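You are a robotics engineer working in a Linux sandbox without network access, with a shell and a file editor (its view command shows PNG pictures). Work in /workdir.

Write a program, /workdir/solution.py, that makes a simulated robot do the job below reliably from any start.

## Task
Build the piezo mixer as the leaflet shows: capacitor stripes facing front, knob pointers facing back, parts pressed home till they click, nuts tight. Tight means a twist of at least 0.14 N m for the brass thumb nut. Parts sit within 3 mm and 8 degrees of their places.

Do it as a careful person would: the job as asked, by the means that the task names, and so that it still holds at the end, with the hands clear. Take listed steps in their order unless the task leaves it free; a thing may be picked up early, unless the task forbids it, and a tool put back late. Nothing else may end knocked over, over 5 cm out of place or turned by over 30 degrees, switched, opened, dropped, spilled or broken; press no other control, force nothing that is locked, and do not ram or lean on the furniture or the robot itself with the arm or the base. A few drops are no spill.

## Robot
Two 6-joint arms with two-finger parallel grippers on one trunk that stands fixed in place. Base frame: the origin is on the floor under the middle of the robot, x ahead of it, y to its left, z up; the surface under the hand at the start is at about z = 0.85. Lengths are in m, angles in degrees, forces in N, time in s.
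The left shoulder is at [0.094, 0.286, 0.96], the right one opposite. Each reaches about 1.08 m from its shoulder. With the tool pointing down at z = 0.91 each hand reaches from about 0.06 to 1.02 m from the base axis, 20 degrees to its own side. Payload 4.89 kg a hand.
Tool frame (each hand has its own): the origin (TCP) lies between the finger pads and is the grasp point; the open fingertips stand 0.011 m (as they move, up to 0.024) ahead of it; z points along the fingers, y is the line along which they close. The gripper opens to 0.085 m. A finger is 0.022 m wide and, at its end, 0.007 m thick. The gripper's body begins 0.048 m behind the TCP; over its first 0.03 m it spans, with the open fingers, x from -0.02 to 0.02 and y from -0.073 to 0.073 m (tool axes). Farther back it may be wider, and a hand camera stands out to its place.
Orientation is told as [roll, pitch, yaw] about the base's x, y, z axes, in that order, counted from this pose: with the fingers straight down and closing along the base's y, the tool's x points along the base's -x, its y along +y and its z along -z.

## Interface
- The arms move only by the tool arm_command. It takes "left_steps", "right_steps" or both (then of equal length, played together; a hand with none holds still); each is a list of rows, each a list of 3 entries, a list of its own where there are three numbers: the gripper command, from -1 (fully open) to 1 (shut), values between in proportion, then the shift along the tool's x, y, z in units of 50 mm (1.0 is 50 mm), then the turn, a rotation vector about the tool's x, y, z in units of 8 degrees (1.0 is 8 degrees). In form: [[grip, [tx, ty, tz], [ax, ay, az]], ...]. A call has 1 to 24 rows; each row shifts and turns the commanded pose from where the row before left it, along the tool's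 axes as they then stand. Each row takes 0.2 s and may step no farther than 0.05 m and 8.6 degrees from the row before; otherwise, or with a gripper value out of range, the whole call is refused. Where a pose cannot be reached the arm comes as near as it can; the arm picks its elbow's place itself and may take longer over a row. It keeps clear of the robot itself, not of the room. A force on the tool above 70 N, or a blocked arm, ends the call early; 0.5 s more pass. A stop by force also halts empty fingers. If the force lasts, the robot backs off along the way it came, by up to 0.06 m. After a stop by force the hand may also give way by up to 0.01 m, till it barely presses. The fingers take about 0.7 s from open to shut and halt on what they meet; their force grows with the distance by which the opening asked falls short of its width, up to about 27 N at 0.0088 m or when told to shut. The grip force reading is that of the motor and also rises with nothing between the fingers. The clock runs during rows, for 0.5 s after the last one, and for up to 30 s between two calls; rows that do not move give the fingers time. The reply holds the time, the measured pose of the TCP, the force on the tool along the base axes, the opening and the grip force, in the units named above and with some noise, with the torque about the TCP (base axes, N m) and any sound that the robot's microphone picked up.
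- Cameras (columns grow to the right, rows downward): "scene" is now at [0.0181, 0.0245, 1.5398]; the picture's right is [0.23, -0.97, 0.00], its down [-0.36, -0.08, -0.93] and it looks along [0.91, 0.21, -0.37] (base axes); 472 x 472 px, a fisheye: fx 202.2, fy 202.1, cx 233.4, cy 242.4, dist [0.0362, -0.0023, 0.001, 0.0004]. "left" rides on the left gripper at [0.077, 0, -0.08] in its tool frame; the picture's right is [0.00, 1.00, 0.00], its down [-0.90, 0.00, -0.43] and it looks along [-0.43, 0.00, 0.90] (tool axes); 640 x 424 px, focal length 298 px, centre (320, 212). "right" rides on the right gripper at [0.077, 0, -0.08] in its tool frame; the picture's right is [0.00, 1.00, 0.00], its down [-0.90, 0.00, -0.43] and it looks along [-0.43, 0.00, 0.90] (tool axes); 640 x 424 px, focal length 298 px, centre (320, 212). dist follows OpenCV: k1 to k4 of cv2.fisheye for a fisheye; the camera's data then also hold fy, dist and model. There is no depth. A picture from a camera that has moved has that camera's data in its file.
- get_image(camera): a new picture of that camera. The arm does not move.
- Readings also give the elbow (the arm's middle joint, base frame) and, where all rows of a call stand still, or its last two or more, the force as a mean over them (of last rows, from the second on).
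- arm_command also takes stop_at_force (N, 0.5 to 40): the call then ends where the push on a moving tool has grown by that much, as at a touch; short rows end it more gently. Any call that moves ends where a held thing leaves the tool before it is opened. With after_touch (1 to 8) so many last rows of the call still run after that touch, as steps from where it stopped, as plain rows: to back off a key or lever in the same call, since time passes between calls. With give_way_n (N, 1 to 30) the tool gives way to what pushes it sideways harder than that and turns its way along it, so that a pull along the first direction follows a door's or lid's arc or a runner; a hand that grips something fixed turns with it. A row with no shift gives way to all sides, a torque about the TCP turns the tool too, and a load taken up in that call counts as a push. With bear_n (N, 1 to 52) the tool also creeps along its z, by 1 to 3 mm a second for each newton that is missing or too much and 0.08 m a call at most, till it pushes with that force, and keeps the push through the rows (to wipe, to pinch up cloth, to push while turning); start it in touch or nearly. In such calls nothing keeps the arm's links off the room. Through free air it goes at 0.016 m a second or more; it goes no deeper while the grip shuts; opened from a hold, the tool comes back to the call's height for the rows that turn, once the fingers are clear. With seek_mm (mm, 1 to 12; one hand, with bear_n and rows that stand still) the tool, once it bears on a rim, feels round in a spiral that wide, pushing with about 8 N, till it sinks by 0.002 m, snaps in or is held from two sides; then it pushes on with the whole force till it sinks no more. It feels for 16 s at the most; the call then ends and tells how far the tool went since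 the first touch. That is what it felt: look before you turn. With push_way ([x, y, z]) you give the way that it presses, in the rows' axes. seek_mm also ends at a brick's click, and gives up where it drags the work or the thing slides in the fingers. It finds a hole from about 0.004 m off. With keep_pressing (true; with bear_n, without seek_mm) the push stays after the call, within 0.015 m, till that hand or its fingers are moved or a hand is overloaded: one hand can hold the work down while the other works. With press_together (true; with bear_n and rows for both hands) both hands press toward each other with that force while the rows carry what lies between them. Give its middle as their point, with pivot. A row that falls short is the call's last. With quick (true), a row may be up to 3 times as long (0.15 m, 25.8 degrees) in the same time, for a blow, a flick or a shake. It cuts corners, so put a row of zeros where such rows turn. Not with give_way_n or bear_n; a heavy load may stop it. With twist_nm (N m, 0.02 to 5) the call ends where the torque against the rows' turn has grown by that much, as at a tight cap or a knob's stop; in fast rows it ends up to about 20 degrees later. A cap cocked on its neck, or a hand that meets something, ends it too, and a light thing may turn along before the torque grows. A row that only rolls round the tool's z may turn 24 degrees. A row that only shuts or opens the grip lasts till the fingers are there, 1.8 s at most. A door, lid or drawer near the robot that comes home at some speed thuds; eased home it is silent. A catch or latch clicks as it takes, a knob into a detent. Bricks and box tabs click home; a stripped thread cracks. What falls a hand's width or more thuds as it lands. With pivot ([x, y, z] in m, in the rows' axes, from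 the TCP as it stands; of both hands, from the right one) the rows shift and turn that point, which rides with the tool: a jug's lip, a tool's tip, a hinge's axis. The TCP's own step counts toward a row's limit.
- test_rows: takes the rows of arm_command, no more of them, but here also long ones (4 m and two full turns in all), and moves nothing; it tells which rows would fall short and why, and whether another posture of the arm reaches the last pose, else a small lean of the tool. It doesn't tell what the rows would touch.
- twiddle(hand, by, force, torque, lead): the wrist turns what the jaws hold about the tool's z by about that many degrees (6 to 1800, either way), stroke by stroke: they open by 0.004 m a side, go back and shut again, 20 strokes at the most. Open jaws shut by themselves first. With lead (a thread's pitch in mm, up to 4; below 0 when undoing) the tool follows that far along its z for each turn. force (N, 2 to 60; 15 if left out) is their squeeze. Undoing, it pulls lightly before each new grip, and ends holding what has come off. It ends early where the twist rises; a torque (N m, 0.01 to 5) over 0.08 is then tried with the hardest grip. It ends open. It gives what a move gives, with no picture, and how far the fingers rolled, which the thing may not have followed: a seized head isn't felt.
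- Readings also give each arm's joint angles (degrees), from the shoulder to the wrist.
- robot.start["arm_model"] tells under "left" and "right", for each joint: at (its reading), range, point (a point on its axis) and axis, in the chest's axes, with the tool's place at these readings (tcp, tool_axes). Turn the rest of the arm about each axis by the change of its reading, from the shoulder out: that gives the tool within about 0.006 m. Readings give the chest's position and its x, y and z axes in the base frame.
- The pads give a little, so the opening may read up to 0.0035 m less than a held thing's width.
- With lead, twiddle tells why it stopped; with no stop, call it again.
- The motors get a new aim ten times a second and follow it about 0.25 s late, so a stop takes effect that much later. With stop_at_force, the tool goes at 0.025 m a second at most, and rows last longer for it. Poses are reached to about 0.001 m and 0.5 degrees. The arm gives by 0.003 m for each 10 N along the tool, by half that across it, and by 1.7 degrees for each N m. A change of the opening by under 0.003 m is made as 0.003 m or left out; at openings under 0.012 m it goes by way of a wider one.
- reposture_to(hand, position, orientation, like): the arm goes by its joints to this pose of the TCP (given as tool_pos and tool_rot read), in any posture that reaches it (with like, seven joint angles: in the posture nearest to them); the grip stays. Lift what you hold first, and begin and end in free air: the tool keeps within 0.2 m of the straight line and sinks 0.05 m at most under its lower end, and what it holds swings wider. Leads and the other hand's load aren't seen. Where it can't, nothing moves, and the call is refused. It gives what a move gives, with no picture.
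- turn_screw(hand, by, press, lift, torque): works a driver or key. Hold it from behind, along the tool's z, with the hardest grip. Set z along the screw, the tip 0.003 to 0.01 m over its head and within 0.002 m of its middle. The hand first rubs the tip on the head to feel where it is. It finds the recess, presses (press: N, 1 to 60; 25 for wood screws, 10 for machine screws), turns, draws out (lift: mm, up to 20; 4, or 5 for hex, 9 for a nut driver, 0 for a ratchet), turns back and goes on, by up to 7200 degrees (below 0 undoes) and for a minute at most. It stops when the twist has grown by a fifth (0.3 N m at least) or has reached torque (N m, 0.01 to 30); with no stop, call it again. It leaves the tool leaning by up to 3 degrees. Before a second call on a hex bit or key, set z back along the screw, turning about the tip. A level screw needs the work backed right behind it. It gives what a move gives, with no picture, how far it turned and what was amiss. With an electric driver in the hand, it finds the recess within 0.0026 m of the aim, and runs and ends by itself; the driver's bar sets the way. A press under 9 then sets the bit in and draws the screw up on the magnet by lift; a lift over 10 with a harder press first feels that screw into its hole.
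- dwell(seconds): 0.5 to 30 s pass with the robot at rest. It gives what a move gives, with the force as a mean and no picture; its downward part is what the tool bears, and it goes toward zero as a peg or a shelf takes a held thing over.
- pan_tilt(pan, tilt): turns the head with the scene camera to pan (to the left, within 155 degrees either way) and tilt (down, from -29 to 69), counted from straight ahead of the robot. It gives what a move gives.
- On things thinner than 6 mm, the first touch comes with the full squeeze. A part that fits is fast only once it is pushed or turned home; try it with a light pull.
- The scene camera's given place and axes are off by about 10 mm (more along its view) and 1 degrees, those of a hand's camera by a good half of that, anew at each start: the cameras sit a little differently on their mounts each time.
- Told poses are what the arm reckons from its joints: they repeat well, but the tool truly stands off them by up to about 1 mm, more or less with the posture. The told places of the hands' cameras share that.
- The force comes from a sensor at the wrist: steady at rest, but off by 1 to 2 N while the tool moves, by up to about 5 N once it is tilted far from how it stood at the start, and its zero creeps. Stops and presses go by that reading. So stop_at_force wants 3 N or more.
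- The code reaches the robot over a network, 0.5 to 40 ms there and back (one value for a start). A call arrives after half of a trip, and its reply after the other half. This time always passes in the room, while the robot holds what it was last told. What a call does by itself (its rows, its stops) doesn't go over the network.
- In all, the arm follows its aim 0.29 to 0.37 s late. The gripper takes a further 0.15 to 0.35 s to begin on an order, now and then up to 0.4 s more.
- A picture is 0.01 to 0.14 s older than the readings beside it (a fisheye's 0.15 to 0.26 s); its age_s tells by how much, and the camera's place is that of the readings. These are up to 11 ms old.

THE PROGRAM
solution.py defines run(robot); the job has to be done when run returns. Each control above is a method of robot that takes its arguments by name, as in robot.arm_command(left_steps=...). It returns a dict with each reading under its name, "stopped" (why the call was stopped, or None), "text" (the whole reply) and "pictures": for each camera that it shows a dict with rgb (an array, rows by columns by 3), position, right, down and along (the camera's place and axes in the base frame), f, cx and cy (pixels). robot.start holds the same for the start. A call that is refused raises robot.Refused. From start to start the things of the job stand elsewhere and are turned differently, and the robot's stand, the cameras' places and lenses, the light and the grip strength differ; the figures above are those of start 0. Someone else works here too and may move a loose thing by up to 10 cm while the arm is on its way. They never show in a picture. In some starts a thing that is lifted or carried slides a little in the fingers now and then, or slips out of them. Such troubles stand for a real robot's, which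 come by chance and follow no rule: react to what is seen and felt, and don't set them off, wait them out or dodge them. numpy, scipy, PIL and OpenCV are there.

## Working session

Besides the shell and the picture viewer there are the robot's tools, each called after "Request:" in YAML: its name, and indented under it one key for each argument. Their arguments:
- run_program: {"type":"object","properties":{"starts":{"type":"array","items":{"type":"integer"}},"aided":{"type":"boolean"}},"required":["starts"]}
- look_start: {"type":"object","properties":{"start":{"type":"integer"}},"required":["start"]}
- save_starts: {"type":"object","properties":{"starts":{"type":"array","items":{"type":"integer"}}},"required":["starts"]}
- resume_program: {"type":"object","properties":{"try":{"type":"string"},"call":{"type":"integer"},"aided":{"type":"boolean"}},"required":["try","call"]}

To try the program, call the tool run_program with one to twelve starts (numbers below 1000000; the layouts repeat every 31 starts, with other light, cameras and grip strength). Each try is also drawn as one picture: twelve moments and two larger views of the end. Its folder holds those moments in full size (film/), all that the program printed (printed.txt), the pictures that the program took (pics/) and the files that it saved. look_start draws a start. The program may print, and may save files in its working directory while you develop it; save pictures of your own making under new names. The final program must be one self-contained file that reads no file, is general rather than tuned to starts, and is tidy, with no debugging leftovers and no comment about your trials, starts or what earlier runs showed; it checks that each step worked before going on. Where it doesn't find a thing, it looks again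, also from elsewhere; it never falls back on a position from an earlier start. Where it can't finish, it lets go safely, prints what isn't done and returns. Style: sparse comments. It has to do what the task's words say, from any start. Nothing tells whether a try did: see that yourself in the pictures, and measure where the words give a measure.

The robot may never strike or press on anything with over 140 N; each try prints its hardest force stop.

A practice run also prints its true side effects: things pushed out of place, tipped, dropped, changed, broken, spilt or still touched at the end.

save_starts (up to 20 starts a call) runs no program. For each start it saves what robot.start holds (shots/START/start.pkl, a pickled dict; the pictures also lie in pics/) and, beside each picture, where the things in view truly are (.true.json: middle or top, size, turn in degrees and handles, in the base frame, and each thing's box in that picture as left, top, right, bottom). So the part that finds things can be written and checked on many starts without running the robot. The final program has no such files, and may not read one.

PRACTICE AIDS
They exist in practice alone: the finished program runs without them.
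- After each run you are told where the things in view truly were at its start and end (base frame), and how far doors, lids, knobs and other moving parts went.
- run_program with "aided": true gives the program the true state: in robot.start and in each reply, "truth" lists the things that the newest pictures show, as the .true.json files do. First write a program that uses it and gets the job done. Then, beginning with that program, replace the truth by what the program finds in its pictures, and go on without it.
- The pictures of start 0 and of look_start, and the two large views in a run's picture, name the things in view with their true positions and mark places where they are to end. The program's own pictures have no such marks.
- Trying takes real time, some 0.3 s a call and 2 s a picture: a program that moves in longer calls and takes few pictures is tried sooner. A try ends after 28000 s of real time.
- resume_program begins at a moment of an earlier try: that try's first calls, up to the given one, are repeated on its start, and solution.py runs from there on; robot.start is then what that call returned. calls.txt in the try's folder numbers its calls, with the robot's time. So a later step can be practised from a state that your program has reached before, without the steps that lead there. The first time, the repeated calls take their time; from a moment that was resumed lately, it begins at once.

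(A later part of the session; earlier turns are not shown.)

```bash
cd /workdir; sed -n 600,700p runs/025_start15/out.txt | cut -c1-190; cat src/25_parts.py
```

```text
  held module [ 0.3 -0.1  0.  -0.   0.  -0. ] f0.69 l1.89 E[-0.8 -0.5 -4.8] tilt 0/176 yaw -0.1
    alt [ 0.4 -0.1  0.2 -0.   1.2 -0. ] 0.07
  track chassis [ 0.1 -0.   0.   0.  -0.  -0. ] f0.61 l1.54 103818 E[0.2 0.9 0.1] tilt 0/0 yaw -0.3
SABOTAGE 1 2
#358 t748.1 r6.6  {'left_steps': 1} p[0.6738, 0.0859, 0.9726] F[0.4, 0.7, 0.1] w0.0 g21.6
TROUBLE the module slipped out of the fingers
#359 t749.5 r2.1  {'left_steps': 1, 'stop_at_force': 10} p[0.6742, 0.0841, 0.992] F[0.7, 0.9, 0.5] w0.0 g21.6
#360 t750.9 r1.7  {'right_steps': 1, 'stop_at_force': 10} p[0.3491, -0.3791, 1.1181] F[-0.2, 0.9, -0.6] w85.2 g0.1
#361 t751.7 r0.9  {'right_steps': 1} p[0.3495, -0.3805, 1.0806] F[0.0, 0.6, 0.0] w85.2 g0.1
#362 t753.3 r1.6  {'left_steps': 2} p[0.6946, 0.0953, 1.0654] F[0.2, 0.7, 0.7] w85.2 g0.0
#363 pic left r0.9
found module [649.5 112.2 871.7] [ 0.  0. 10.] True 2.39 E[  1.5   2.2 -11.3] tilt 0/163 yaw -18.9
#364 t755.1 r1.5  {'left_steps': 3} p[0.6888, 0.1272, 0.9565] F[-0.1, 0.9, 0.9] w85.2 g0.1
#365 pic left r0.9
#366 t756.0 r1.1  {'left_steps': 1} p[0.6891, 0.1268, 0.9705] F[0.1, 1.1, 0.7] w85.2 g0.1
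#367 t759.6 r3.6  {'left_steps': 15} p[0.6526, 0.107, 0.9667] F[1.0, 1.0, 1.2] w85.2 g0.0
#368 pic left r1.1
found module [648.5 110.8 885.5] [ 3.2  0.1 -9.5] False 2.46 E[0.5 0.8 2.5] tilt 162/163 yaw -2.2
plan module False [('left', np.float64(16.3), array([ 13. , -12. , -25.4,  -5.7,  -0. ,   8.2]))]
#369 t769.1 r8.1  {'left_steps': 4} p[0.6603, 0.1121, 0.9724] F[0.8, 0.1, 0.2] w14.4 g0.0
#370 pic left r1.5
  track module [-0.1 -2.5  2.5  2.5 -0.8 -0.4] f0.84 l1.87 2807 E[ 0.4 -1.6  5. ] tilt 164/163 yaw 2.4
  guess module [  0.   -0.3   0.5 -19.1  47.3 172.3] 1.22 1.22 E[ 0.5 -1.9  5.5] tilt 163/163 yaw 3.6
#371 t771.7 r2.4  {'left_steps': 1, 'stop_at_force': 8} p[0.6639, 0.1082, 0.9553] F[0.6, 0.6, 0.8] w14.4 g0.0
#372 pic left r1.2
  track module [ 0.1 -0.8  0.   0.1  0.3 -0.3] f0.83 l1.77 3175 E[ 0.5 -2.4  5. ] tilt 164/163 yaw 1.1
  guess module [ 0.  -0.1  0.1 -8.6 23.7 86.4] 1.18 1.18 E[ 0.5 -2.5  5.1] tilt 164/163 yaw 0.8
#373 t774.8 r2.8  {'left_steps': 1, 'stop_at_force': 8} p[0.6617, 0.1075, 0.9312] F[0.5, 0.7, 1.4] w14.4 g0.0
#374 t776.2 r1.4  {'left_steps': 4, 'stop_at_force': 6} p[0.6621, 0.1075, 0.9204] F[0.9, 0.6, 1.4] w14.4 g0.1
#375 t777.6 r1.8  {'left_steps': 1} p[0.6621, 0.1075, 0.9203] F[1.2, 0.9, 0.8] w0.0 g20.0
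TROUBLE the fingers didn't close on the module as expected
#376 t779.0 r1.8  {'left_steps': 1, 'stop_at_force': 10} p[0.6633, 0.1009, 0.9386] F[1.1, 0.3, 0.6] w0.0 g19.9
#377 t781.0 r2.8  {'left_steps': 2, 'stop_at_force': 15} p[0.6631, 0.101, 0.9738] F[0.9, 0.6, 0.7] w0.0 g20.2
#378 t782.4 r1.8  {'right_steps': 1, 'stop_at_force': 10} p[0.3491, -0.3803, 1.0998] F[-0.1, 0.3, -0.7] w85.2 g0.0
#379 t783.8 r1.8  {'left_steps': 4} p[0.6557, 0.1497, 0.9723] F[-0.1, 0.4, 0.8] w85.2 g0.0
#380 pic left r0.9
#381 t787.9 r4.1  {'left_steps': 17} p[0.6447, 0.1109, 0.9827] F[-0.2, 0.6, -0.4] w85.2 g0.0
#382 pic left r1.1
found module [646.9 113.4 874.1] [-0.2 -0.2 10. ] False 2.41 E[ 0.9 -0.6 -5.9] tilt 2/180 yaw 35.5
plan module True [('right', np.float64(4.0), array([  0. ,  -0. ,  33.1,   0. ,  -0. , -10. ]))]
#383 t793.2 r5.0  {'left_steps': 14} p[0.4001, 0.3754, 1.3499] F[0.1, 1.0, 1.0] w85.2 g0.0
#384 t797.2 r4.5  {'right_steps': 17} p[0.649, 0.1121, 0.968] F[0.0, 0.8, -0.4] w37.7 g0.0
#385 pic right r1.0
  track module [-1.6 -0.   0.3  0.4  1.  -0.1] f0.91 l1.91 2342 E[-0.7 -0.6 -5.6] tilt 1/180 yaw 11.5
  guess module [ 0.8  0.7 -2.8  0.2  0.8 90.8] 1.29 1.20 E[ 0.2  0.  -8.3] tilt 0/180 yaw -19.1
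#386 t799.5 r2.3  {'right_steps': 2, 'stop_at_force': 8} p[0.6453, 0.1144, 0.9373] F[0.1, 0.7, 0.0] w37.7 g0.1
#387 pic right r0.9
  track module [-0.1 -0.  -0.   0.   0.7  0.1] f0.91 l1.91 3193 E[-0.7 -0.6 -5.6] tilt 1/180 yaw 41.3
  guess module [  1.3   0.8  -2.7   0.2  -0.8 -89.4] 1.29 1.17 E[ 0.6  0.1 -8.3] tilt 0/180 yaw 18.7
#388 t801.5 r2.0  {'right_steps': 1, 'stop_at_force': 8} p[0.6451, 0.1128, 0.9135] F[0.1, 1.1, -0.1] w37.7 g0.1
#389 t803.0 r1.5  {'right_steps': 4, 'stop_at_force': 6} p[0.6459, 0.114, 0.9031] F[-0.3, 0.5, 0.3] w37.7 g0.2
#390 t804.1 r1.9  {'right_steps': 1} p[0.646, 0.1138, 0.903] F[0.2, -0.6, 0.1] w28.1 g27.0
#391 pic right r0.9
  held module [-0.1  0.   0.  -0.  -0.   0. ] f0.62 l1.86 E[-0.6 -0.8 -5.6] tilt 1/180 yaw -33.1
    alt [-0.8  0.1  0.9 -0.  -0.8  0.1] 0.09
#392 t805.5 r2.1  {'right_steps': 3} p[0.6456, 0.1141, 0.978] F[0.1, 0.4, -0.7] w28.1 g27.3
#393 t806.5 r1.5  {'right_steps': 2} p[0.6807, 0.086, 0.9769] F[-0.1, 0.9, -0.4] w28.1 g27.2
#394 pic right r1.0
  held module [ 0. -0.  0. -0. -0.  0.] f0.66 l1.81 E[-0.9  0.1 -5.8] tilt 0/179 yaw 2.4
    alt [-0.7  0.   1.2 -0.  -0.3  0.1] 0.06
  track chassis [-0.3 -0.1  0.   0.  -0.   0. ] f0.73 l1.57 95537 E[-0.1 -0.2  0.1] tilt 0/0 yaw -0.3
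#395 t809.9 r4.7  {'right_steps': 2, 'stop_at_force': 6} p[0.6785, 0.085, 0.9239] F[-0.4, 0.4, -0.4] w28.1 g27.3
#396 pic right r1.4
  held module [-0.1  0.   0.   0.  -0.  -0. ] f0.58 l1.87 E[-0.8 -0.1 -5.8] tilt 0/179 yaw 45.0
    alt [-1.2  0.1  1.1 -0.  -1.4  0.1] 0.14
  SLID module [-1.2  0.1  1.1 -0.  -1.4  0.1] f0.72 l1.87 E[ 0.1  0.1 -6.9] tilt 1/179 yaw -3.3
  track chassis [-0.1 -0.   0.   0.  -0.  -0. ] f0.66 l1.49 124361 E[-0.2 -0.2  0.1] tilt 0/0 yaw -0.3
#397 t811.1 r2.0  {'right_steps': 1, 'stop_at_force': 6} p[0.68, 0.0856, 0.9194] F[-0.2, 0.5, -0.5] w28.1 g26.8
#398 t811.9 r1.2  {'right_steps': 1, 'stop_at_force': 6} p[0.6789, 0.0852, 0.9186] F[0.2, 0.7, 0.1] w28.1 g26.7
#399 t812.7 r1.2  {'right_steps': 1, 'stop_at_force': 6} p[0.679, 0.085, 0.9198] F[0.0, 0.8, -0.4] w28.1 g26.1
#400 t814.9 r3.4  {'right_steps': 6, 'stop_at_force': 5} p[0.6792, 0.0855, 0.9114] F[-0.2, 0.8, 0.0] w28.1 g27.1 stopped in row 6 (right hand): the force on the tool changed by as much as wa
  touched [-0.  -0.1  1.1 -0.2  0.   0.4] E[ 0.   0.4 -6.4] tilt 0/179 yaw -14.9
#401 t817.5 r5.8  {'right_steps': 10, 'bear_n': 21.402} p[0.6789, 0.0855, 0.9105] F[-3.5, -1.9, 21.1] w28.1 g26.6
  pressed False [-0.2 -0.1  0.2 -0.3 -0.3  0.3] E[-0.1  0.4 -7.3] tilt 0/180 yaw 39.4
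#402 pic right r0.9
  held module [-0.2 -0.  -0.  -0.  -0.  -0. ] f0.68 l1.86 E[ 0.   0.4 -7.3] tilt 0/180 yaw 42.0
    alt [-0.7  0.   0.5 -0.  -0.9  0. ] 0.04
#403 t819.7 r3.3  {'right_steps': 1} p[0.6787, 0.0854, 0.9105] F[0.0, 0.5, 0.0] w34.8 g0.1
#404 t821.3 r1.6  {'right_steps': 1, 'stop_at_force': 8} p[0.6789, 0.0846, 0.924] F[-0.2, 0.7, -0.5] w34.8 g0.0
#405 t822.9 r1.5  {'right_steps': 2} p[0.6794, 0.0849, 0.9698] F[-0.1, 0.4, -0.4] w85.2 g0.1
#406 pic right r0.9
  track chassis [-0.2  0.2  0.   0.  -0.  -0. ] f0.69 l1.54 100262 E[-0.3 -0.   0.1] tilt 0/0 yaw -0.4
  seated module [-0.3 -0.5  0.7  0.  -0.   0. ] f0.84 l1.82 E[-0.5  0.2 -6.7] tilt 0/180 yaw -24.0
#407 t825.0 r1.9  {'right_steps': 1} p[0.6794, 0.0849, 0.9697] F[-0.2, 0.4, -0.4] w0.0 g22.4
#408 t827.3 r3.1  {'right_steps': 2, 'stop_at_force': 6} p[0.6762, 0.0853, 0.9284] F[0.5, 0.6, 0.2] w0.0 g21.3
#409 t831.3 r7.0  {'right_steps': 17, 'stop_at_force': 36} p[0.677, 0.0854, 0.9174] F[-6.2, -3.4, 25.1] w0.0 g17.4
  tapped False 1.062432321555451
#410 t832.9 r3.2  {'right_steps': 1, 'stop_at_force': 8} p[0.6775, 0.0856, 0.9299] F[0.3, 0.3, -0.6] w0.0 g22.1
#411 t833.9 r1.2  {'right_steps': 2} p[0.6781, 0.0858, 0.9693] F[-0.7, 0.9, -0.2] w83.5 g0.0
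#412 pic right r1.1
  track chassis [ 0.2 -0.1  0.   0.  -0.   0. ] f0.72 l1.55 100137 E[-0.2 -0.1  0.1] tilt 0/0 yaw -0.3
  seated module [ 0.2  0.   1.  -0.  -0.   0.1] f0.84 l1.80 E[ 0.3 -0.4 -6.4] tilt 0/180 yaw -23.0
#413 t838.9 r4.8  {'right_steps': 17} p[0.3491, -0.3797, 1.0799] F[0.7, 0.6, -0.8] w84.7 g0.1


# Shapes in mm. The chassis' x runs to the mixer's right, its y to the back; z starts at the table.
COLOURS = ("red", "yellow", "green", "blue")
CHANNEL_X = dict(zip(COLOURS, (-80, -44, -8, 28)))
BOARD, SOCKET_TOP, SLOT_TOP, POST_TOP, STUD_TOP, SHAFT_TOP = 17.6, 25.6, 26.6, 59.6, 71.3, 73.3
CAP_SOCKETS = ((8, 52), (50, 52))
MODULE_SOCKET = (82, 12)
BATTERY_BAY = (-62, 52)
POSTS = ((-117, -62), (117, -62), (117, 62), (-117, 62))
SHAFTS = {**{c: (x, -46) for c, x in CHANNEL_X.items()}, "black": (74, -36)}
ACROSS = pose(R=np.array([EY, EZ, EX]).T)
NUT_OVER = pose(10 * MM * EZ, rot(EX, 180))
LENS = pose((0.077, 0, -0.08), np.array([[0, -0.9031, -0.4295], [1, 0, 0], [0, -0.4295, 0.9031]]))


def chassis_solids():
    solids = [box(0, 0, 260, 150, 0, 14, "black"), box(0, 0, 250, 140.3, 16, BOARD, "board"),
              box(0, -73.5, 260, 3, 14, 35, "black")]
    for colour, x in CHANNEL_X.items():
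        solids += [box(x, 0, 10.2, 40, BOARD, SLOT_TOP, "black"), patch(x, -27.5, 14, 7, BOARD, colour),
                   patch(x, 0, 1.8, 30, SLOT_TOP, "black")]
    for x, y in CAP_SOCKETS:
        solids += [box(x, y, 24.2, 24.2, BOARD, SOCKET_TOP, "white")]
        solids += [spot(x, y + dy, 2.3, SOCKET_TOP, "black") for dy in (-5, 5)]
    x, y = MODULE_SOCKET
    solids += [box(x, y, 30.3, 30.3, BOARD, SOCKET_TOP, "white")]
    solids += [spot(x + dx, y + dy, 2.3, SOCKET_TOP, "black") for dx in (-9, 9) for dy in (-9, 9)]
    x, y = BATTERY_BAY
    for end in (-1, 1):
        solids += [box(x + 25.8 * end, y, 2, 31, BOARD, 24.4, "black")]
        solids += [box(x + 20 * end, y + dy, 12, 2, BOARD, 24.4, "black") for dy in (-14.6, 14.6)]
    solids += [box(x + 27.6, y, 1.4, 22, BOARD, 33.6, "steel")]
    for x, y in POSTS:
        solids += [drum(x, y, 11, BOARD, POST_TOP, "brass", 6), drum(x, y, 4.5, POST_TOP, STUD_TOP, "steel")]
    for x, y in SHAFTS.values():
        solids += [box(x, y, 13, 13, BOARD, 49.4, "teal"), drum(x, y, 8, 49.4, 62, "steel"),
                   drum(x, y, 5.8, 62, SHAFT_TOP, "steel"), box(x, -64, 16, 16, BOARD, 33.6, "black")]
    return solids


def panel_solids():
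    solids = [box(0, 0, 260.2, 150, 0.4, 2, "grey"), box(0, 6, 53, 29.9, 2, 21.6, "black"),
              patch(0, 6, 48.3, 26.3, 21.6, "cream")]
    solids += [spot(x, y, 6, 2, "black") for x, y in POSTS]
    solids += [spot(x, y, 10.6, 2, "black") for x, y in SHAFTS.values()]
    return solids + [patch(x, -66, 20, 6, 2, colour) for colour, x in CHANNEL_X.items()]


def battery_solids():
    return [box(-6.8, 0, 31.6, 26.2, 0.1, 16.9, "teal"), box(15.75, 0, 13.5, 26.2, 0.1, 16.9, "white"),
            box(24.5, 0, 3, 18, 5.5, 11.5, "steel", seen=False)]


def capacitor_solids():
    """The stripe faces -y; z starts at the can's foot."""
    arc = [(11 * math.sin(a), -11 * math.cos(a)) for a in np.radians(np.linspace(-32, 32, 5))]
    return [drum(0, 0, 21.2, 0, 24, "purple"), Solid([*arc, (4.5, -7.2), (-4.5, -7.2)], 0.3, 24.9, "white"),
            spot(0, 0, 17.2, 24.9, "lid"),
            drum(0, -5, 1.8, -7, 0, "pin", seen=False), drum(0, 5, 1.8, -7, 0, "pin", seen=False)]


def module_solids():
    pins = [drum(x, y, 1.8, -7, 0, "brass", seen=False) for x in (-9, 9) for y in (-9, 9)]
    return [box(0, 0, 27.7, 27.7, 0.5, 16, "orange"), *pins]


def card_solids(colour):
    """The faces lie along x; z starts at the collar's foot."""
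    return [box(0, 0, 11.55, 34, 6.7, 27.85, colour), box(0, 0, 8.5, 38.6, 0, 2.9, "black"),
            box(0, 0, 1.6, 39, 2.2, 26.8, "board"), box(0, 0, 1.6, 29.4, -7.1, 1, "contacts")]


def nut_solids():
    hole = spot(0, 0, 5.5, 10, "black")
    return [drum(0, 0, 20, 0, 10, "brass"), hole, hole.moved(NUT_OVER)]


def knob_solids(colour, across):
    """The pointer faces +y."""
    return [drum(0, 0, across, 0, 14.5, colour), drum(0, 0, across - 1.4, 12, 15.55, colour),
            patch(0, across / 4 - 0.1, 2.5, across / 2 + 0.2, 15.7, "white"),
            box(0, across / 2 - 0.6, 2.5, 2, 2, 15.6, "white"), drum(0, 0, 6, -0.05, 1, "black", seen=False)]


def rack_solids():
    slits = [patch(x, 41.5, 2, 30, 14, "black") for x in (-49.5, -16.5, 16.5, 49.5)]
    return [box(0, 0, 136, 124, 0, 3, "pink"), box(0, -35.5, 136, 53, 3, 14, "pink"),
            box(0, 41, 136, 42, 3, 14, "pink"), *slits]


def finger_reach(opening):
    """How far the fingertips stand ahead of the TCP."""
    return (np.sqrt(57.5**2 - (opening / MM / 2 - 5.5) ** 2) - 33) * MM


def fingertip_solids(opening):
    half, tip = opening / MM / 2, finger_reach(opening) / MM
    corner = [(6 + 5 * math.cos(a), tip - 5 + 5 * math.sin(a)) for a in np.radians((0, 30, 60, 90))]
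    outline = [(-11, tip - 37.5), (11, tip - 37.5), *corner, *[(-x, z) for x, z in corner[::-1]]]
    upright = pose(R=rot(EX, 90))
    layers = ((half, half + 1.4), (half + 1.4, half + 6.6))
    return [Solid(outline, *sorted((s * a, s * b)), "pad", at=upright) for s in (-1, 1) for a, b in layers]


def finger_solids(opening, shut=None):
    """Both fingers with their links, as they sweep from opening to shut; the first four are the fingertips."""
    shut = opening if shut is None else shut
    inner, half, tip, back = shut / MM / 2, opening / MM / 2, finger_reach(shut) / MM, finger_reach(opening) / MM
    layers = ((11, [(inner, back - 38), (half + 8, back - 38), (half + 7, tip), (inner, tip)]),
              (10, [(half + 6, back - 47), (half + 31, back - 47), (half + 10, back - 13), (half + 6, back - 10)]),
              (14, [(inner, back - 51), (half + 32, back - 57), (half + 31, back - 47), (half + 22, back - 33),
                    (inner, back - 37)]),
              (20, [(6, -90), (62, -90), (max(62, half + 31), -72), (half + 31, back - 54), (inner, back - 50),
                    (6, -70)]))
    return [Solid(hull(np.array(outline) * (s, 1)), -width, width, "pad", at=ACROSS)
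            for width, outline in layers for s in (-1, 1)]


def body_solids():
    return [box(0, 0, 60, 76, -142, -68, "pad"), drum(0, 0, 78, -150, -90, "pad"),
            box(-38, 0, 26, 32, -117, -78, "pad"), box(0, 0, 30, 30, -28, 2, "pad", at=LENS),
            box(55, 0, 60, 16, -125, -95, "pad")]
```

```bash
cd /workdir; cat src/40_find.py src/45_bench.py
```

```text
COMPASS = unit(np.array([c for c in itertools.product((-1, 0, 1), repeat=3) if np.abs(c).sum() % 2]))
SPINS = np.array([pose(R=rot(EZ, angle)) for angle in range(0, 360, 4)])


class Form:
    """What a kind of thing looks like, and how it can lie: turned by one of rests, the usual one first."""

    def __init__(self, solids, paint, step, rests=(np.eye(3),), spin=0, yaw=1, stand=0, by_marks=None):
        self.shape, self.sketch = Shape(solids, min(2, step / 2), step / 2), Shape(solids, step, step)
        self.paint, self.rests = PAINT[paint], rests
        self.spin, self.yaw, self.stand, self.by_marks = spin, yaw, stand * MM, by_marks
        self.middle, self.radius = self.shape.middle, self.shape.radius
        self.large = self.radius > 0.05
        if self.large:
            self.shape.drop_covered_skin()
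            self.sketch.drop_covered_skin()
        self.body = Shape([s for s in solids if s.seen], 99, 1.5 * step).points
        self.details = Shape([s for s in solids if not s.seen], 99, 1) if spin else None
        main = self.sketch.skin[self.sketch.paints == self.paint]
        self.area, self.heart = main[:, 6].sum() / (1.5 if self.large else 3), main[:, :3].mean(0)

    def gap(self, poses, ground, pins=False):
        """How far the thing is above the table, or its body (else its pins) above the relief of what lies there."""
        poses = np.reshape(poses, (-1, 4, 4))
        gap = (poses[:, 2, :3] @ self.shape.outer.T).min(1) + poses[:, 2, 3] - TABLE
        if ground is None:
            return gap
        points = (self.shape.outer if pins else self.body) @ poses[:, :3, :3].transpose(0, 2, 1) + poses[:, None, :3, 3]
        inner = 0.85 * points + 0.15 * points.mean(1, keepdims=True)
        return np.minimum(gap, (points[..., 2] - ground.under(inner, 0)).min(1))

    def rested(self, poses, ground=None, level=True):
        """The poses set on the ground; those that aren't level may stay a little above it, or stand on their pins."""
        gap, wanted = self.gap(poses, ground), self.stand
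        if not level:
            wanted = np.clip(gap, 0, np.maximum(2 * self.stand + 4 * MM, gap - self.gap(poses, ground, True) + MM))
        return shifted(poses, (wanted - gap)[:, None] * EZ)

    def at(self, centres, turns):
        poses = np.tile(np.eye(4), (len(turns), 1, 1))
        poses[:, :3, :3], poses[:, :3, 3] = turns, centres - turns @ self.middle
        return poses

    def lying(self, point, rests, step, ground=None):
        """Level poses at a point, at every so many degrees."""
        turns = np.array([rot(EZ, yaw) @ rest for rest in rests for yaw in range(0, 360, step)])
        return self.rested(self.at(point, turns), ground)

    def tumbled(self, point, mm, count, ground):
        """Random poses about a point; large things only lean a little."""
        turns = Rotation.random(count, RANDOM)
        if self.large:
            turns = Rotation.from_euler("zyx", RANDOM.normal(0, (360, 10, 10), (count, 3)), degrees=True)
        poses = self.at(point + RANDOM.normal(0, mm * MM, (count, 3)), turns.as_matrix())
        return self.rested(poses, ground, level=False)

    def play(self, mm, degrees, level):
        """How far a pose may be off: mm and degrees along the base's axes, then degrees about its own axis."""
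        free, tilt = not level or self.stand > 0, min(degrees, 0.1 * mm / self.radius)
        return np.array([mm, mm, free * min(mm, 3 + 7 * self.large),
                         free * tilt, free * tilt, self.yaw * degrees, 2 * self.spin * degrees])

    def settled(self, T, ground):
        """The pose set level on the ground if it nearly is, and whether it is."""
        up = T[2, :3]
        level = max([*np.eye(3), *-np.eye(3), self.spin * unit(up * (1, 1, 0))], key=up.dot)
        upright = self.at(apply(T, self.middle), (T[:3, :3] @ Rotation.align_vectors(up, level)[0].as_matrix())[None])
        if level @ up > math.cos(math.radians(6)) and abs(self.gap(upright, ground)[0] - self.stand) < 3 * MM:
            return self.rested(upright, ground)[0], True
        return T, False


def evidence(views, shape, poses):
    return sum(np.array(view.evidence(shape, poses)) for view in views)


def likeness(views, form, T):
    """The mean log odds of a thing's pixels, from -2 to 2, and their number."""
    odds, area = evidence(views, form.shape, T)[:, 0]
    return odds / (area + 20), area


def quality(views, form, T, found):
    return found + 0.2 * likeness(views, form, T)[0]


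def climb(merit, form, seeds, play, ground=None):
    """The pose that small steps up in merit lead to, and its merit; play gives the first steps, as Form.play does."""
    poses, value = seeds, merit(seeds)
    for keep, scale in ((24, 1), (16, 0.8), (10, 0.6), (6, 0.4), (3, 0.3), (2, 0.2), (1, 0.12), (1, 0.07)):
        best = np.argsort(-value)[:keep]
        poses, value = poses[best], value[best]
        parents = np.repeat(poses, 240 // keep, 0)
        noise = RANDOM.standard_normal((len(parents), 7)) * play * scale
        turn, spin = (Rotation.from_rotvec(v, degrees=True).as_matrix() for v in (noise[:, 3:6], noise[:, 6:] * EZ))
        centres = parents[:, :3, :3] @ form.middle + parents[:, :3, 3] + MM * noise[:, :3]
        children = form.at(centres, turn @ parents[:, :3, :3] @ spin)
        if ground is not None:
            children = form.rested(children, ground, level=play[2] == 0)
        values = np.c_[value, merit(children).reshape(len(poses), -1)]
        family = np.concatenate([poses[:, None], children.reshape(len(poses), -1, 4, 4)], 1)
        poses, value = family[np.arange(len(poses)), values.argmax(1)], values.max(1)
    return poses[0], value[0]


def information(form, T, play, axes=np.eye(3)):
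    """A play as climb takes it, as an information matrix in the thing's axes."""
    into = adjoint(inv(T) @ pose(apply(T, form.middle), axes))
    covariance = into @ np.linalg.inv(spread(np.maximum(play[:3], 0.05), np.maximum(play[3:6], 0.03))) @ into.T
    covariance[5, 5] += math.radians(play[6]) ** 2
    return np.linalg.inv(covariance)


def sightings(views, form):
    """Points where the views show patches of a thing's main colour, the best first."""
    found = []
    for view in views:
        odds = LIKELIHOOD[form.paint].take(view.code) - view.ground
        mask = (odds > 1) & (view.depth < 0.6) & ~np.isin(view.paint, (PAINT["pad"], PAINT["paper"]))
        mask = cv2.morphologyEx(np.uint8(mask), cv2.MORPH_OPEN, np.ones((2, 2), np.uint8))
        count, label, _, centres = cv2.connectedComponentsWithStats(cv2.dilate(mask, disc(3)))
        for area, centre in zip(np.bincount(label[mask > 0], minlength=count)[1:], centres[1:]):
            ray = view.camera[:3, :3] @ np.r_[(centre - view.centre) / view.f, 1]
            depth = view.depth[int(centre[1]), int(centre[0])] - 0.01 / max(-ray[2], 0.1)
            share = area * (depth / view.f) ** 2 / form.area
            if 0.06 < share < 3 and unit(ray)[2] < -0.5:
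                found.append((abs(math.log(share)), view.camera[:3, 3] + depth * ray))
    points = []
    for _, point in sorted(found, key=lambda f: f[0]):
        if all(np.linalg.norm(point - other) > form.radius for other in points):
            points.append(point)
    return points


def pose_near(views, form, point, ground=None):
    """The likeliest pose of a thing whose colour shows at a point, its share of edges found, and whether it's level."""
    step = 0.2 * form.radius / MM
    flat, free = form.play(step, 10, True) * (1, 1, 0, 0, 0, 1, 1), form.play(step, 12, False)

    def colours(poses):
        return evidence(views, form.sketch, poses)[0]

    def judged(T, handicap):
        T, level = form.settled(T, ground)
        T, found = refit(views, form, T, form.play(2, 3, level))
        return found + 0.7 * colours(T)[0] / most - (handicap if level else 0.15), T, found, level

    tries = []
    for rank, (_, rests) in enumerate(itertools.groupby(form.rests, lambda rest: round(rest[2, 2]))):
        seeds = form.lying(point, list(rests), 20)
        seeds = form.rested(shifted(seeds, seeds[:, :3, :3] @ (form.middle - form.heart)), ground)
        tries.append((*climb(colours, form, seeds, flat, ground), 0.06 * rank))
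    if ground is not None or form.stand:
        for seeds in (np.array([T for T, _, _ in tries]), form.tumbled(point, step, 600, ground)):
            T, _ = climb(colours, form, seeds, free, ground)
            tries.append((*climb(colours, form, T[None], free / 2, ground), 0.15))
    tries.sort(key=lambda t: -t[1])
    like, area = likeness(views, form, tries[0][0])
    most = max(abs(tries[0][1]), 0.8 * area) + 1
    best = max((judged(T, handicap) for T, _, handicap in tries[:3]), key=lambda fit: fit[0])
    if ground is not None and not form.large and like > 0 and best[2] < 0.6 + 0.2 * (not best[3]):
        more = [judged(T, 0.15) for T in by_outline(views, form, tries[0][0], step, ground)]
        best = max(best, *more, key=lambda fit: fit[0])
    return best[1:]


def by_outline(views, form, T, step, ground):
    """A few poses near T, turned any way, that suit the edges of the nearest views as well as their colours."""
    middle, play = apply(T, form.middle), form.play(step, 12, False)
    views = sorted(views, key=lambda view: np.linalg.norm(view.camera[:3, 3] - middle))[:2]
    like, area = likeness(views, form, T)

    def merit(poses):
        near, shown = sum(np.array(view.outline(form.sketch, poses)) for view in views)
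        return evidence(views, form.sketch, poses)[0] / (max(like, 0.8) * area + 1) + 1.5 * near / (shown + 10)

    seeds = form.tumbled(middle, step / 2, 2400, ground)
    groups = (seeds[:, :3, 2] @ COMPASS.T).argmax(1)
    tops = [climb(merit, form, seeds[groups == k], play / 2, ground) for k in range(len(COMPASS))]
    return [climb(merit, form, T[None], play / 3, ground)[0] for T, _ in sorted(tops, key=lambda top: -top[1])[:4]]


def refit(views, form, T, play, axes=np.eye(3), any_spin=False):
    """The pose near T that best fits the pictures' edges and colours, and the share of its edges that are found."""
    prior = information(form, T, play, axes)

    def merit(fit):
        off = pose_twist(inv(T) @ fit[0])
        return quality(views, form, *fit) - 0.008 * off @ prior @ off

    fits = [fit_edges(views, form.shape, at, prior, (1.5, 0.8), T) for at in leaps(views, form.shape, T, prior)]
    best = max(fits, key=merit)
    if any_spin and form.spin:
        turned = best[0] @ SPINS[evidence(views, form.shape, best[0] @ SPINS)[0].argmax()]
        turned = refit(views, form, turned, play * np.r_[[0.4] * 6, 1], axes)
        best = max(best, turned, key=lambda fit: quality(views, form, *fit))
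    return (form.by_marks(views, best[0]), best[1]) if any_spin and form.by_marks else best


def bore_down(radius, views, T):
    """A knob's pose, turned end for end if the views show its dark bore and its white pointer swapped."""
    face, votes = np.array([[(x, y, 0) for x in range(-7, 8)] for y in range(-7, 8)]) * radius * MM / 13, 0
    for end, height in ((1, 15.7 * MM), (-1, 0)):
        for light in on_face(views, apply(T, face + height * EZ), end * T[:3, 2], lightness):
            votes += end * (np.percentile(light, (2, 50, 98)) @ (1, -2, 1))
    return T if votes > -0.2 else T @ pose(15.6 * MM * EZ, rot(EY, 180))


def pointed(radius, views, T):
    """A knob's pose, right way up and turned to where its white pointer is, if the views show that on its top."""
    T = bore_down(radius, views, T)
    strip = np.array([(x, y * radius, 15.7) for x in np.linspace(-4, 4, 33) for y in np.linspace(0.15, 0.85, 12)]) * MM
    turns = T @ np.array([pose(R=rot(EZ, angle)) for angle in range(360)])
    lines = [np.zeros(360)]
    for white in on_face(views, np.array([apply(turn, strip) for turn in turns]), T[:3, 2], whiteness):
        white = white.reshape(360, 33, 12)
        rise = white[:, 3:] - white[:, :-3]
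        ridge = rise[:, :-10] - rise[:, 10:]
        lines.append((ridge.mean(2) - 0.5 * ridge.std(2)).max(1))
    best = max(lines, key=np.max)
    return turns[best.argmax()] if best.max() > 50 else T


def print_up(views, T):
    """The battery's pose, turned over if the views show that its print is on the other side."""
    label = np.array([[(x, y, 17) for x in range(-18, 5, 2)] for y in range(-5, 6)]) * MM

    def printed(at):
        samples = on_face(views, apply(at, label), at[:3, 2], whiteness)
        return max([np.diff(np.log(white + 20)).std() - 0.07 for white in samples], default=0)

    return max(T, T @ pose(17 * MM * EZ, rot(EX, 180)), key=printed)


def lid_up(views, T):
    """A capacitor's pose, turned end for end if the views show its purple foot and its lid swapped."""
    face, votes = np.array([[(x, y, 0) for x in range(-5, 6)] for y in range(-5, 6)]) * MM, 0
    for end, height in ((1, 24.9 * MM), (-1, 0)):
        for blue in on_face(views, apply(T, face + height * EZ), end * T[:3, 2], blueness):
            votes += end * (int(np.median(blue) < 0.002) - int(np.median(blue) > 0.035))
    return T if votes >= 0 else T @ pose(24.5 * MM * EZ, rot(EY, 180))


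def striped(views, T):
    """A capacitor's pose, right way up and turned to where the views show the stripe lap over the rim of its lid."""
    T, angles = lid_up(views, T), np.radians([range(360)])
    ring = np.dstack([9.6 * np.sin(angles), -9.6 * np.cos(angles), 24.9 + 0 * angles]) * MM
    turns, arcs = np.arange(-25, 26), [np.zeros(1)]
    for white in on_face(views, apply(T, ring), T[:3, 2], whiteness):
        rise = np.roll(white[0], -5) - np.roll(white[0], 5)
        arcs += [rise[turns - half] - rise[turns + half] for half in range(29, 36)]
    best = max(arcs, key=np.max)
    return T @ pose(R=rot(EZ, turns[best.argmax()])) if best.max() > 120 else T


def whiteness(view):
    return view.rgb.min(2)


def lightness(view):
    return np.log((view.rgb.min(2) + 20) * (view.rgb.max(2) + 20))


def blueness(view):
    return colour_features(view.rgb, view.tint)[..., 1]


def on_face(views, points, normal, measure):
    """A measure of colour at a grid of points on a face, for each view that has it in plain sight."""
    samples = []
    for view in views:
        local = apply(inv(view.camera), points)
        px = np.float32(view.pixels(local))
        free = view.inside(px) & (cv2.remap(view.depth, px, None, cv2.INTER_NEAREST) > local[..., 2] - 6 * MM)
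        if free.mean() > 0.97 and unit(view.camera[:3, 3] - points[0, 0]) @ normal > 0.28:
            samples.append(cv2.remap(np.float32(measure(view)), px, None, cv2.INTER_LINEAR))
    return samples


def right_way_round(views, form, T, play):
    """Refines the pose of a round thing that lies on its side; its small details tell which end is which."""
    fits, heart = [], form.heart * EZ
    for angle in (0, 180):
        at, found = refit(views, form, T @ pose(heart, rot(EX, angle)) @ pose(-heart), play, any_spin=True)
        odds, area = evidence(views, form.details, at @ SPINS)
        best = (evidence(views, form.shape, at @ SPINS)[0] + 3 * odds).argmax()
        fits.append((found + 0.2 * odds[best] / (area[best] + 5), at @ SPINS[best]))
        dbg("  end", f"f{found:.2f} pins {odds[best] / (area[best] + 5):.2f}")
    return max(fits, key=lambda fit: fit[0])[1]


GRID = np.array([[(x, y, TABLE) for y in np.arange(-0.5, 1, 0.005)] for x in np.arange(0.1, 1.35, 0.005)])


class Thing:
    def __init__(self, name, form):
        self.name, self.form = name, form
        self.pose, self.level, self.last_seen, self.inspected, self.home = None, True, None, False, None

    @property
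    def middle(self):
        return apply(self.pose, self.form.middle)

    @property
    def askew(self):
        """Whether a small thing lies otherwise than is usual for it, or has come to lie on top of something."""
        usual = self.level and abs(self.pose[2, :3] @ self.form.rests[0][2]) > 0.9 and self.pose[2, 2] > -0.9
        on_top = self.last_seen is not None and self.form.gap(self.pose, None)[0] > 2 * MM
        return not self.form.large and (on_top or not usual)

    def claim(self, fit, T):
        """Among things that look alike, the one last seen at a pose has the best claim to it."""
        middle = self.form.middle
        return fit + 0.01 * (self.last_seen is not None and np.linalg.norm(apply(T - self.last_seen, middle)) < 0.01)

    def lose(self):
        if self.pose is not None:
            self.pose, self.last_seen, self.inspected = None, self.pose, False


def table_map(views, paint):
    """The cells of the table's plane that show a paint in some view."""
    cells = np.zeros(GRID.shape[:2], np.uint8)
    for view in views:
        mask = np.uint8((LIKELIHOOD[PAINT[paint]] > LIKELIHOOD.min(0) + 1.5).take(view.code))
        cells |= cv2.remap(mask, np.float32(view.project(GRID)), None, cv2.INTER_NEAREST)
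    return cv2.morphologyEx(cells, cv2.MORPH_OPEN, disc(2))


def mat_edges(views):
    """The x of the mat's front and back and the y of its right and left, as far as the views show it."""
    count, label, stats, _ = cv2.connectedComponentsWithStats(table_map(views, "mat"))
    if count < 2:
        raise Trouble("the mat isn't in sight")
    mat = label == 1 + stats[1:, 4].argmax()
    return (*GRID[mat.sum(1) > 10, 0, 0][[0, -1]], *GRID[0, mat.sum(0) > 10, 1][[0, -1]])


class Bench:
    """What is known of the table and the things on it."""

    def __init__(self, things):
        self.things, self.furniture, self.backdrop = things, [], []

    def measure(self, views):
        """Finds the mat, the walls at its left and back, the leaflet on it and the clutter to its right."""
        self.front, back, self.right, self.wall = mat_edges(views)
        x, y = GRID[..., 0], GRID[..., 1]
        paper = table_map(views, "paper") > table_map(views, "mat")
        paper &= (x > self.front + 0.2) & (y > self.right) & (y < self.wall)
        paper = cv2.morphologyEx(np.uint8(paper), cv2.MORPH_OPEN, np.ones((1, 69), np.uint8)) > 0
        rows = np.flatnonzero(paper.any(1))
        self.foot = x[rows[0], 0] - 0.005 if len(rows) else back - 0.2
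        left = y[0, paper[rows[:4]].any(0)].max() if len(rows) else self.wall
        foot, left, back, right, front = np.array([self.foot, left, back, self.right, self.front]) / MM
        solids = [box(foot + 100 + 5 * i, left - 210, 200 - 10 * i, 440, 17 * i, 17 * i + 17, "paper")
                  for i in range(16)]
        solids += [box(back + 200, 0, 400, 2000, 0, 1000, "paper"),
                   box(foot + 180, right - 300, 400, 600, 0, 320, "paper"),
                   box(front + 500, right - 335, 1000, 600, 0, 45, "paper")]
        self.furniture = [(Shape(solids, 2000, 2000), pose(TABLE * EZ))]
        self.backdrop = [(Shape([box(700, 204, 1400, 400, 0, 600, "white")], 2000, 2000), pose((0, self.wall, TABLE)))]

    def placed(self, *without):
        return self.furniture + [(t.form.shape, t.pose) for t in self.things if t.pose is not None and t not in without]

    def on_mat(self, point):
        return self.front < point[0] < self.foot + 0.15 and self.right < point[1] < self.wall

    def lookouts(self):
        """Nine points spread over the mat."""
        return [np.array([x, y, TABLE]) for x in np.linspace(self.front + 0.12, self.foot - 0.08, 3)
                for y in np.linspace(self.wall - 0.13, self.right + 0.13, 3)]

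    def ground_at(self, point, form):
        """The relief of the large things if a part at a point may rest on one of them."""
        large = [(t.form.shape, t.pose) for t in self.things if t.form.large and t.pose is not None]
        near = [(shape, T) for shape, T in large if shape.depth(apply(inv(T), point)) < form.radius]
        return Relief(near, self.wall) if near and (form.stand or not form.large) else None

    def show(self, views, *without):
        for view in views:
            view.expect(self.backdrop + self.placed(*without))

    def find(self, views):
        """Looks for all things whose place isn't known, the large ones first."""
        lost = [t for t in self.things if t.pose is None]
        for group in [[t] for t in lost if t.form.large] + [[t for t in lost if not t.form.large]]:
            if not group:
                continue
            self.show(views)
            sites = self.sites(views, dict.fromkeys(t.form for t in group))
            worth = [[t.claim(*site[t.form][:2]) if t.form in site else 0 for site in sites] for t in group]
            for row, column in zip(*linear_sum_assignment(worth, maximize=True)):
                if worth[row][column] > 0.3:
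                    self.place(group[row], views, *sites[column][group[row].form][1:])
                    dbg("found", group[row].name, group[row].middle / MM, group[row].pose[2, :3] * 10, group[row].level, round(worth[row][column], 2), ERR(group[row]))

    def place(self, thing, views, T, level):
        """Settles the pose of a thing that was found; a nut looks alike from both sides, so it keeps its last sense."""
        form, play = thing.form, thing.form.play(2, 3, level)
        turns = (0, 180) if thing.name in ("rack", "panel") else (0,)
        fits = [refit(views, form, T @ pose(R=rot(EZ, turn)), play, any_spin=True) for turn in turns]
        T = max(fits, key=lambda fit: quality(views, form, *fit))[0]
        if form.spin and abs(T[2, 2]) < 0.9:
            T = right_way_round(views, form, T, play)
        sense = EZ if thing.last_seen is None else thing.last_seen[:3, 2] + 0.2 * EZ
        if thing.name == "nut" and T[:3, 2] @ sense < 0:
            T = T @ NUT_OVER
        thing.pose, thing.level = T, level

    def sites(self, views, forms):
        """For each place where one of some forms may lie: how well each of them fits there, and how it would lie."""
        candidates = []
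        for form in forms:
            for point in [p for p in sightings(views, form) if self.on_mat(p)][:2 if form.large else 8]:
                showing = [v for v in views if v.inside(v.project(point), -20 - 800 * form.radius)]
                ground = self.ground_at(point, form)
                T, found, level = pose_near(showing, form, point, ground)
                like, area = likeness(showing, form, T)
                like += 3.5 * min(found - 0.5, 0 if ground is None else 0.2)
                free = not any(overlap(form, T, t.form, t.pose) for t in self.things if t.pose is not None)
                for twin in (t.middle for t in self.things if t.form is form and t.pose is not None):
                    free &= not any(form.shape.hides(apply(inv(T), [twin]), apply(inv(T), v.camera[:3, 3]))[0]
                                    for v in showing)
                if like > 0.3 and area > 120 and free and self.on_mat(apply(T, form.middle)):
                    candidates.append((like * area, like, form, T, level))
        leaders, sites = [], []
        for odds, like, form, T, level in sorted(candidates, key=lambda c: -c[0]):
            same = [i for i, (_, other, at) in enumerate(leaders)
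                    if overlap(form, T, other, at) or overlap(other, at, form, T)]
            if not same:
                same = [len(sites)]
                leaders.append((odds, form, T))
                sites.append({})
            sites[same[0]].setdefault(form, (like * odds / leaders[same[0]][0], T, level))
        return sites

    def review(self, view, *without):
        """Looks anew for things that a view should show and doesn't, and for those that are missing."""
        for thing in [t for t in self.things if t.pose is not None and t not in without]:
            distance = np.linalg.norm(thing.middle - view.camera[:3, 3])
            if distance < 0.4 and view.inside(view.project(thing.middle), 20):
                self.show([view], thing)
                like, area = likeness([view], thing.form, thing.pose)
                if like < -0.2 and area > 0.5 * thing.form.area * (view.f / distance) ** 2:
                    dbg("DOUBT", thing.name, round(like, 2), int(area), ERR(thing))
                    self.track(thing, [view], 3, 8)
        self.find([view])

    def track(self, thing, views, mm, degrees):
        """Refines the pose of a thing on the table from close views; false if they show that it isn't there."""
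        form, upright = thing.form, thing.pose[2, 2] > 0.7
        self.show(views, thing)
        turn_shows = not form.spin or thing.pose[2, 2] > -0.7
        play = form.play(mm, degrees, thing.level) * (1, 1, 1, 1, 1, turn_shows, upright)
        T, found = refit(views, form, thing.pose, play, any_spin=upright)
        if form.by_marks and not upright:
            T = form.by_marks(views, T)
        like, area = likeness(views, form, T)
        dbg("  track", thing.name, DIFF(thing.pose, T), f"f{found:.2f} l{like:.2f}", int(area), ERR(thing, T))
        if area < (6000 if form.large else 300):
            return True
        if found < 0.3 or found + 0.2 * like < 0.5:
            thing.lose()
            return False
        thing.pose = T
        if (found + 0.2 * like < 0.75 or not thing.level) and thing.name not in ("chassis", "rack"):
            self.second_guess(thing, views, found + 0.2 * like)
        return True

    def second_guess(self, thing, views, fit):
        """Takes a wholly new pose for a thing if there is one that fits much better, or as well and rests level."""
        form, other = thing.form, copy.copy(thing)
        other.lose()
        T, _, level = pose_near(views, form, thing.middle, self.ground_at(thing.middle, form))
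        self.place(other, views, T, level)
        T, found = refit(views, form, other.pose, form.play(1, 2, other.level))
        dbg("  guess", thing.name, DIFF(thing.pose, T), f"{fit:.2f} {quality(views, form, T, found):.2f}", ERR(thing, T))
        if quality(views, form, T, found) > fit + (-0.05 if other.level and not thing.level else 0.15):
            thing.pose, thing.level = T, other.level

    def track_held(self, thing, view):
        """Refines the pose of a thing in the fingers, where it may have slid; false if none fits."""
        form, axes = thing.form, view.tool[:3, :3]
        self.show([view], thing)
        standing = abs(thing.pose[:3, 2] @ axes[:, 2]) > 0.7
        play = np.array([0.5, 0.3, 0.2, 0, 0.2, 0.3 * form.yaw, 2.5 * form.spin * standing])
        T, found = refit([view], form, thing.pose, play, axes)
        play = np.array([1.5, 0.3, 3, 0, min(7, 0.13 / form.radius), 0.3 * form.yaw, 5 * form.spin * standing])
        slid, found_slid = refit([view], form, thing.pose, play, axes)
        dbg("  held", thing.name, DIFF(thing.pose, T, axes), f"f{found:.2f} l{likeness([view], form, T)[0]:.2f}", ERR(thing, T))
        distance, angle = gap_between(T, slid)
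        dbg("    alt", DIFF(thing.pose, slid, axes), f"{found_slid - found:.2f}")
        if found_slid > found + 0.14 and (distance > 1.2 * MM or angle > 4):
            T, found = slid, found_slid
            dbg("  SLID", thing.name, DIFF(thing.pose, T, axes), f"f{found:.2f} l{likeness([view], form, T)[0]:.2f}", ERR(thing, T))
        if likeness([view], form, T)[1] > 300 and quality([view], form, T, found) < 0.3:
            return False
        thing.pose = T
        return True

    def relief(self, *without):
        return Relief(self.placed(*without), self.wall)

    def free_spots(self, relief):
        """Bare places on the mat, those that both hands reach best coming first."""
        points = GRID[::2, ::2].reshape(-1, 3)
        x, y = points[:, 0], points[:, 1]
        points = points[(x > self.front + 0.07) & (x < self.foot - 0.1)
                        & (y > self.right + 0.06) & (y < self.wall - 0.2)]
        points, spots = points[relief.under(points, 56) <= TABLE + MM], []
        for point in points[np.argsort(np.hypot(points[:, 0] - 0.42, points[:, 1] - 0.03))]:
            if len(spots) < 4 and all(np.linalg.norm(point - spot) > 0.07 for spot in spots):
                spots.append(point)
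        return spots


def overlap(form, T, other, at):
    """Whether a good part of a thing would lie inside another."""
    core = 0.7 * form.body + 0.3 * form.middle
    return np.mean(other.shape.depth(apply(inv(at) @ T, core)) < -0.5 * MM) > 0.2
```

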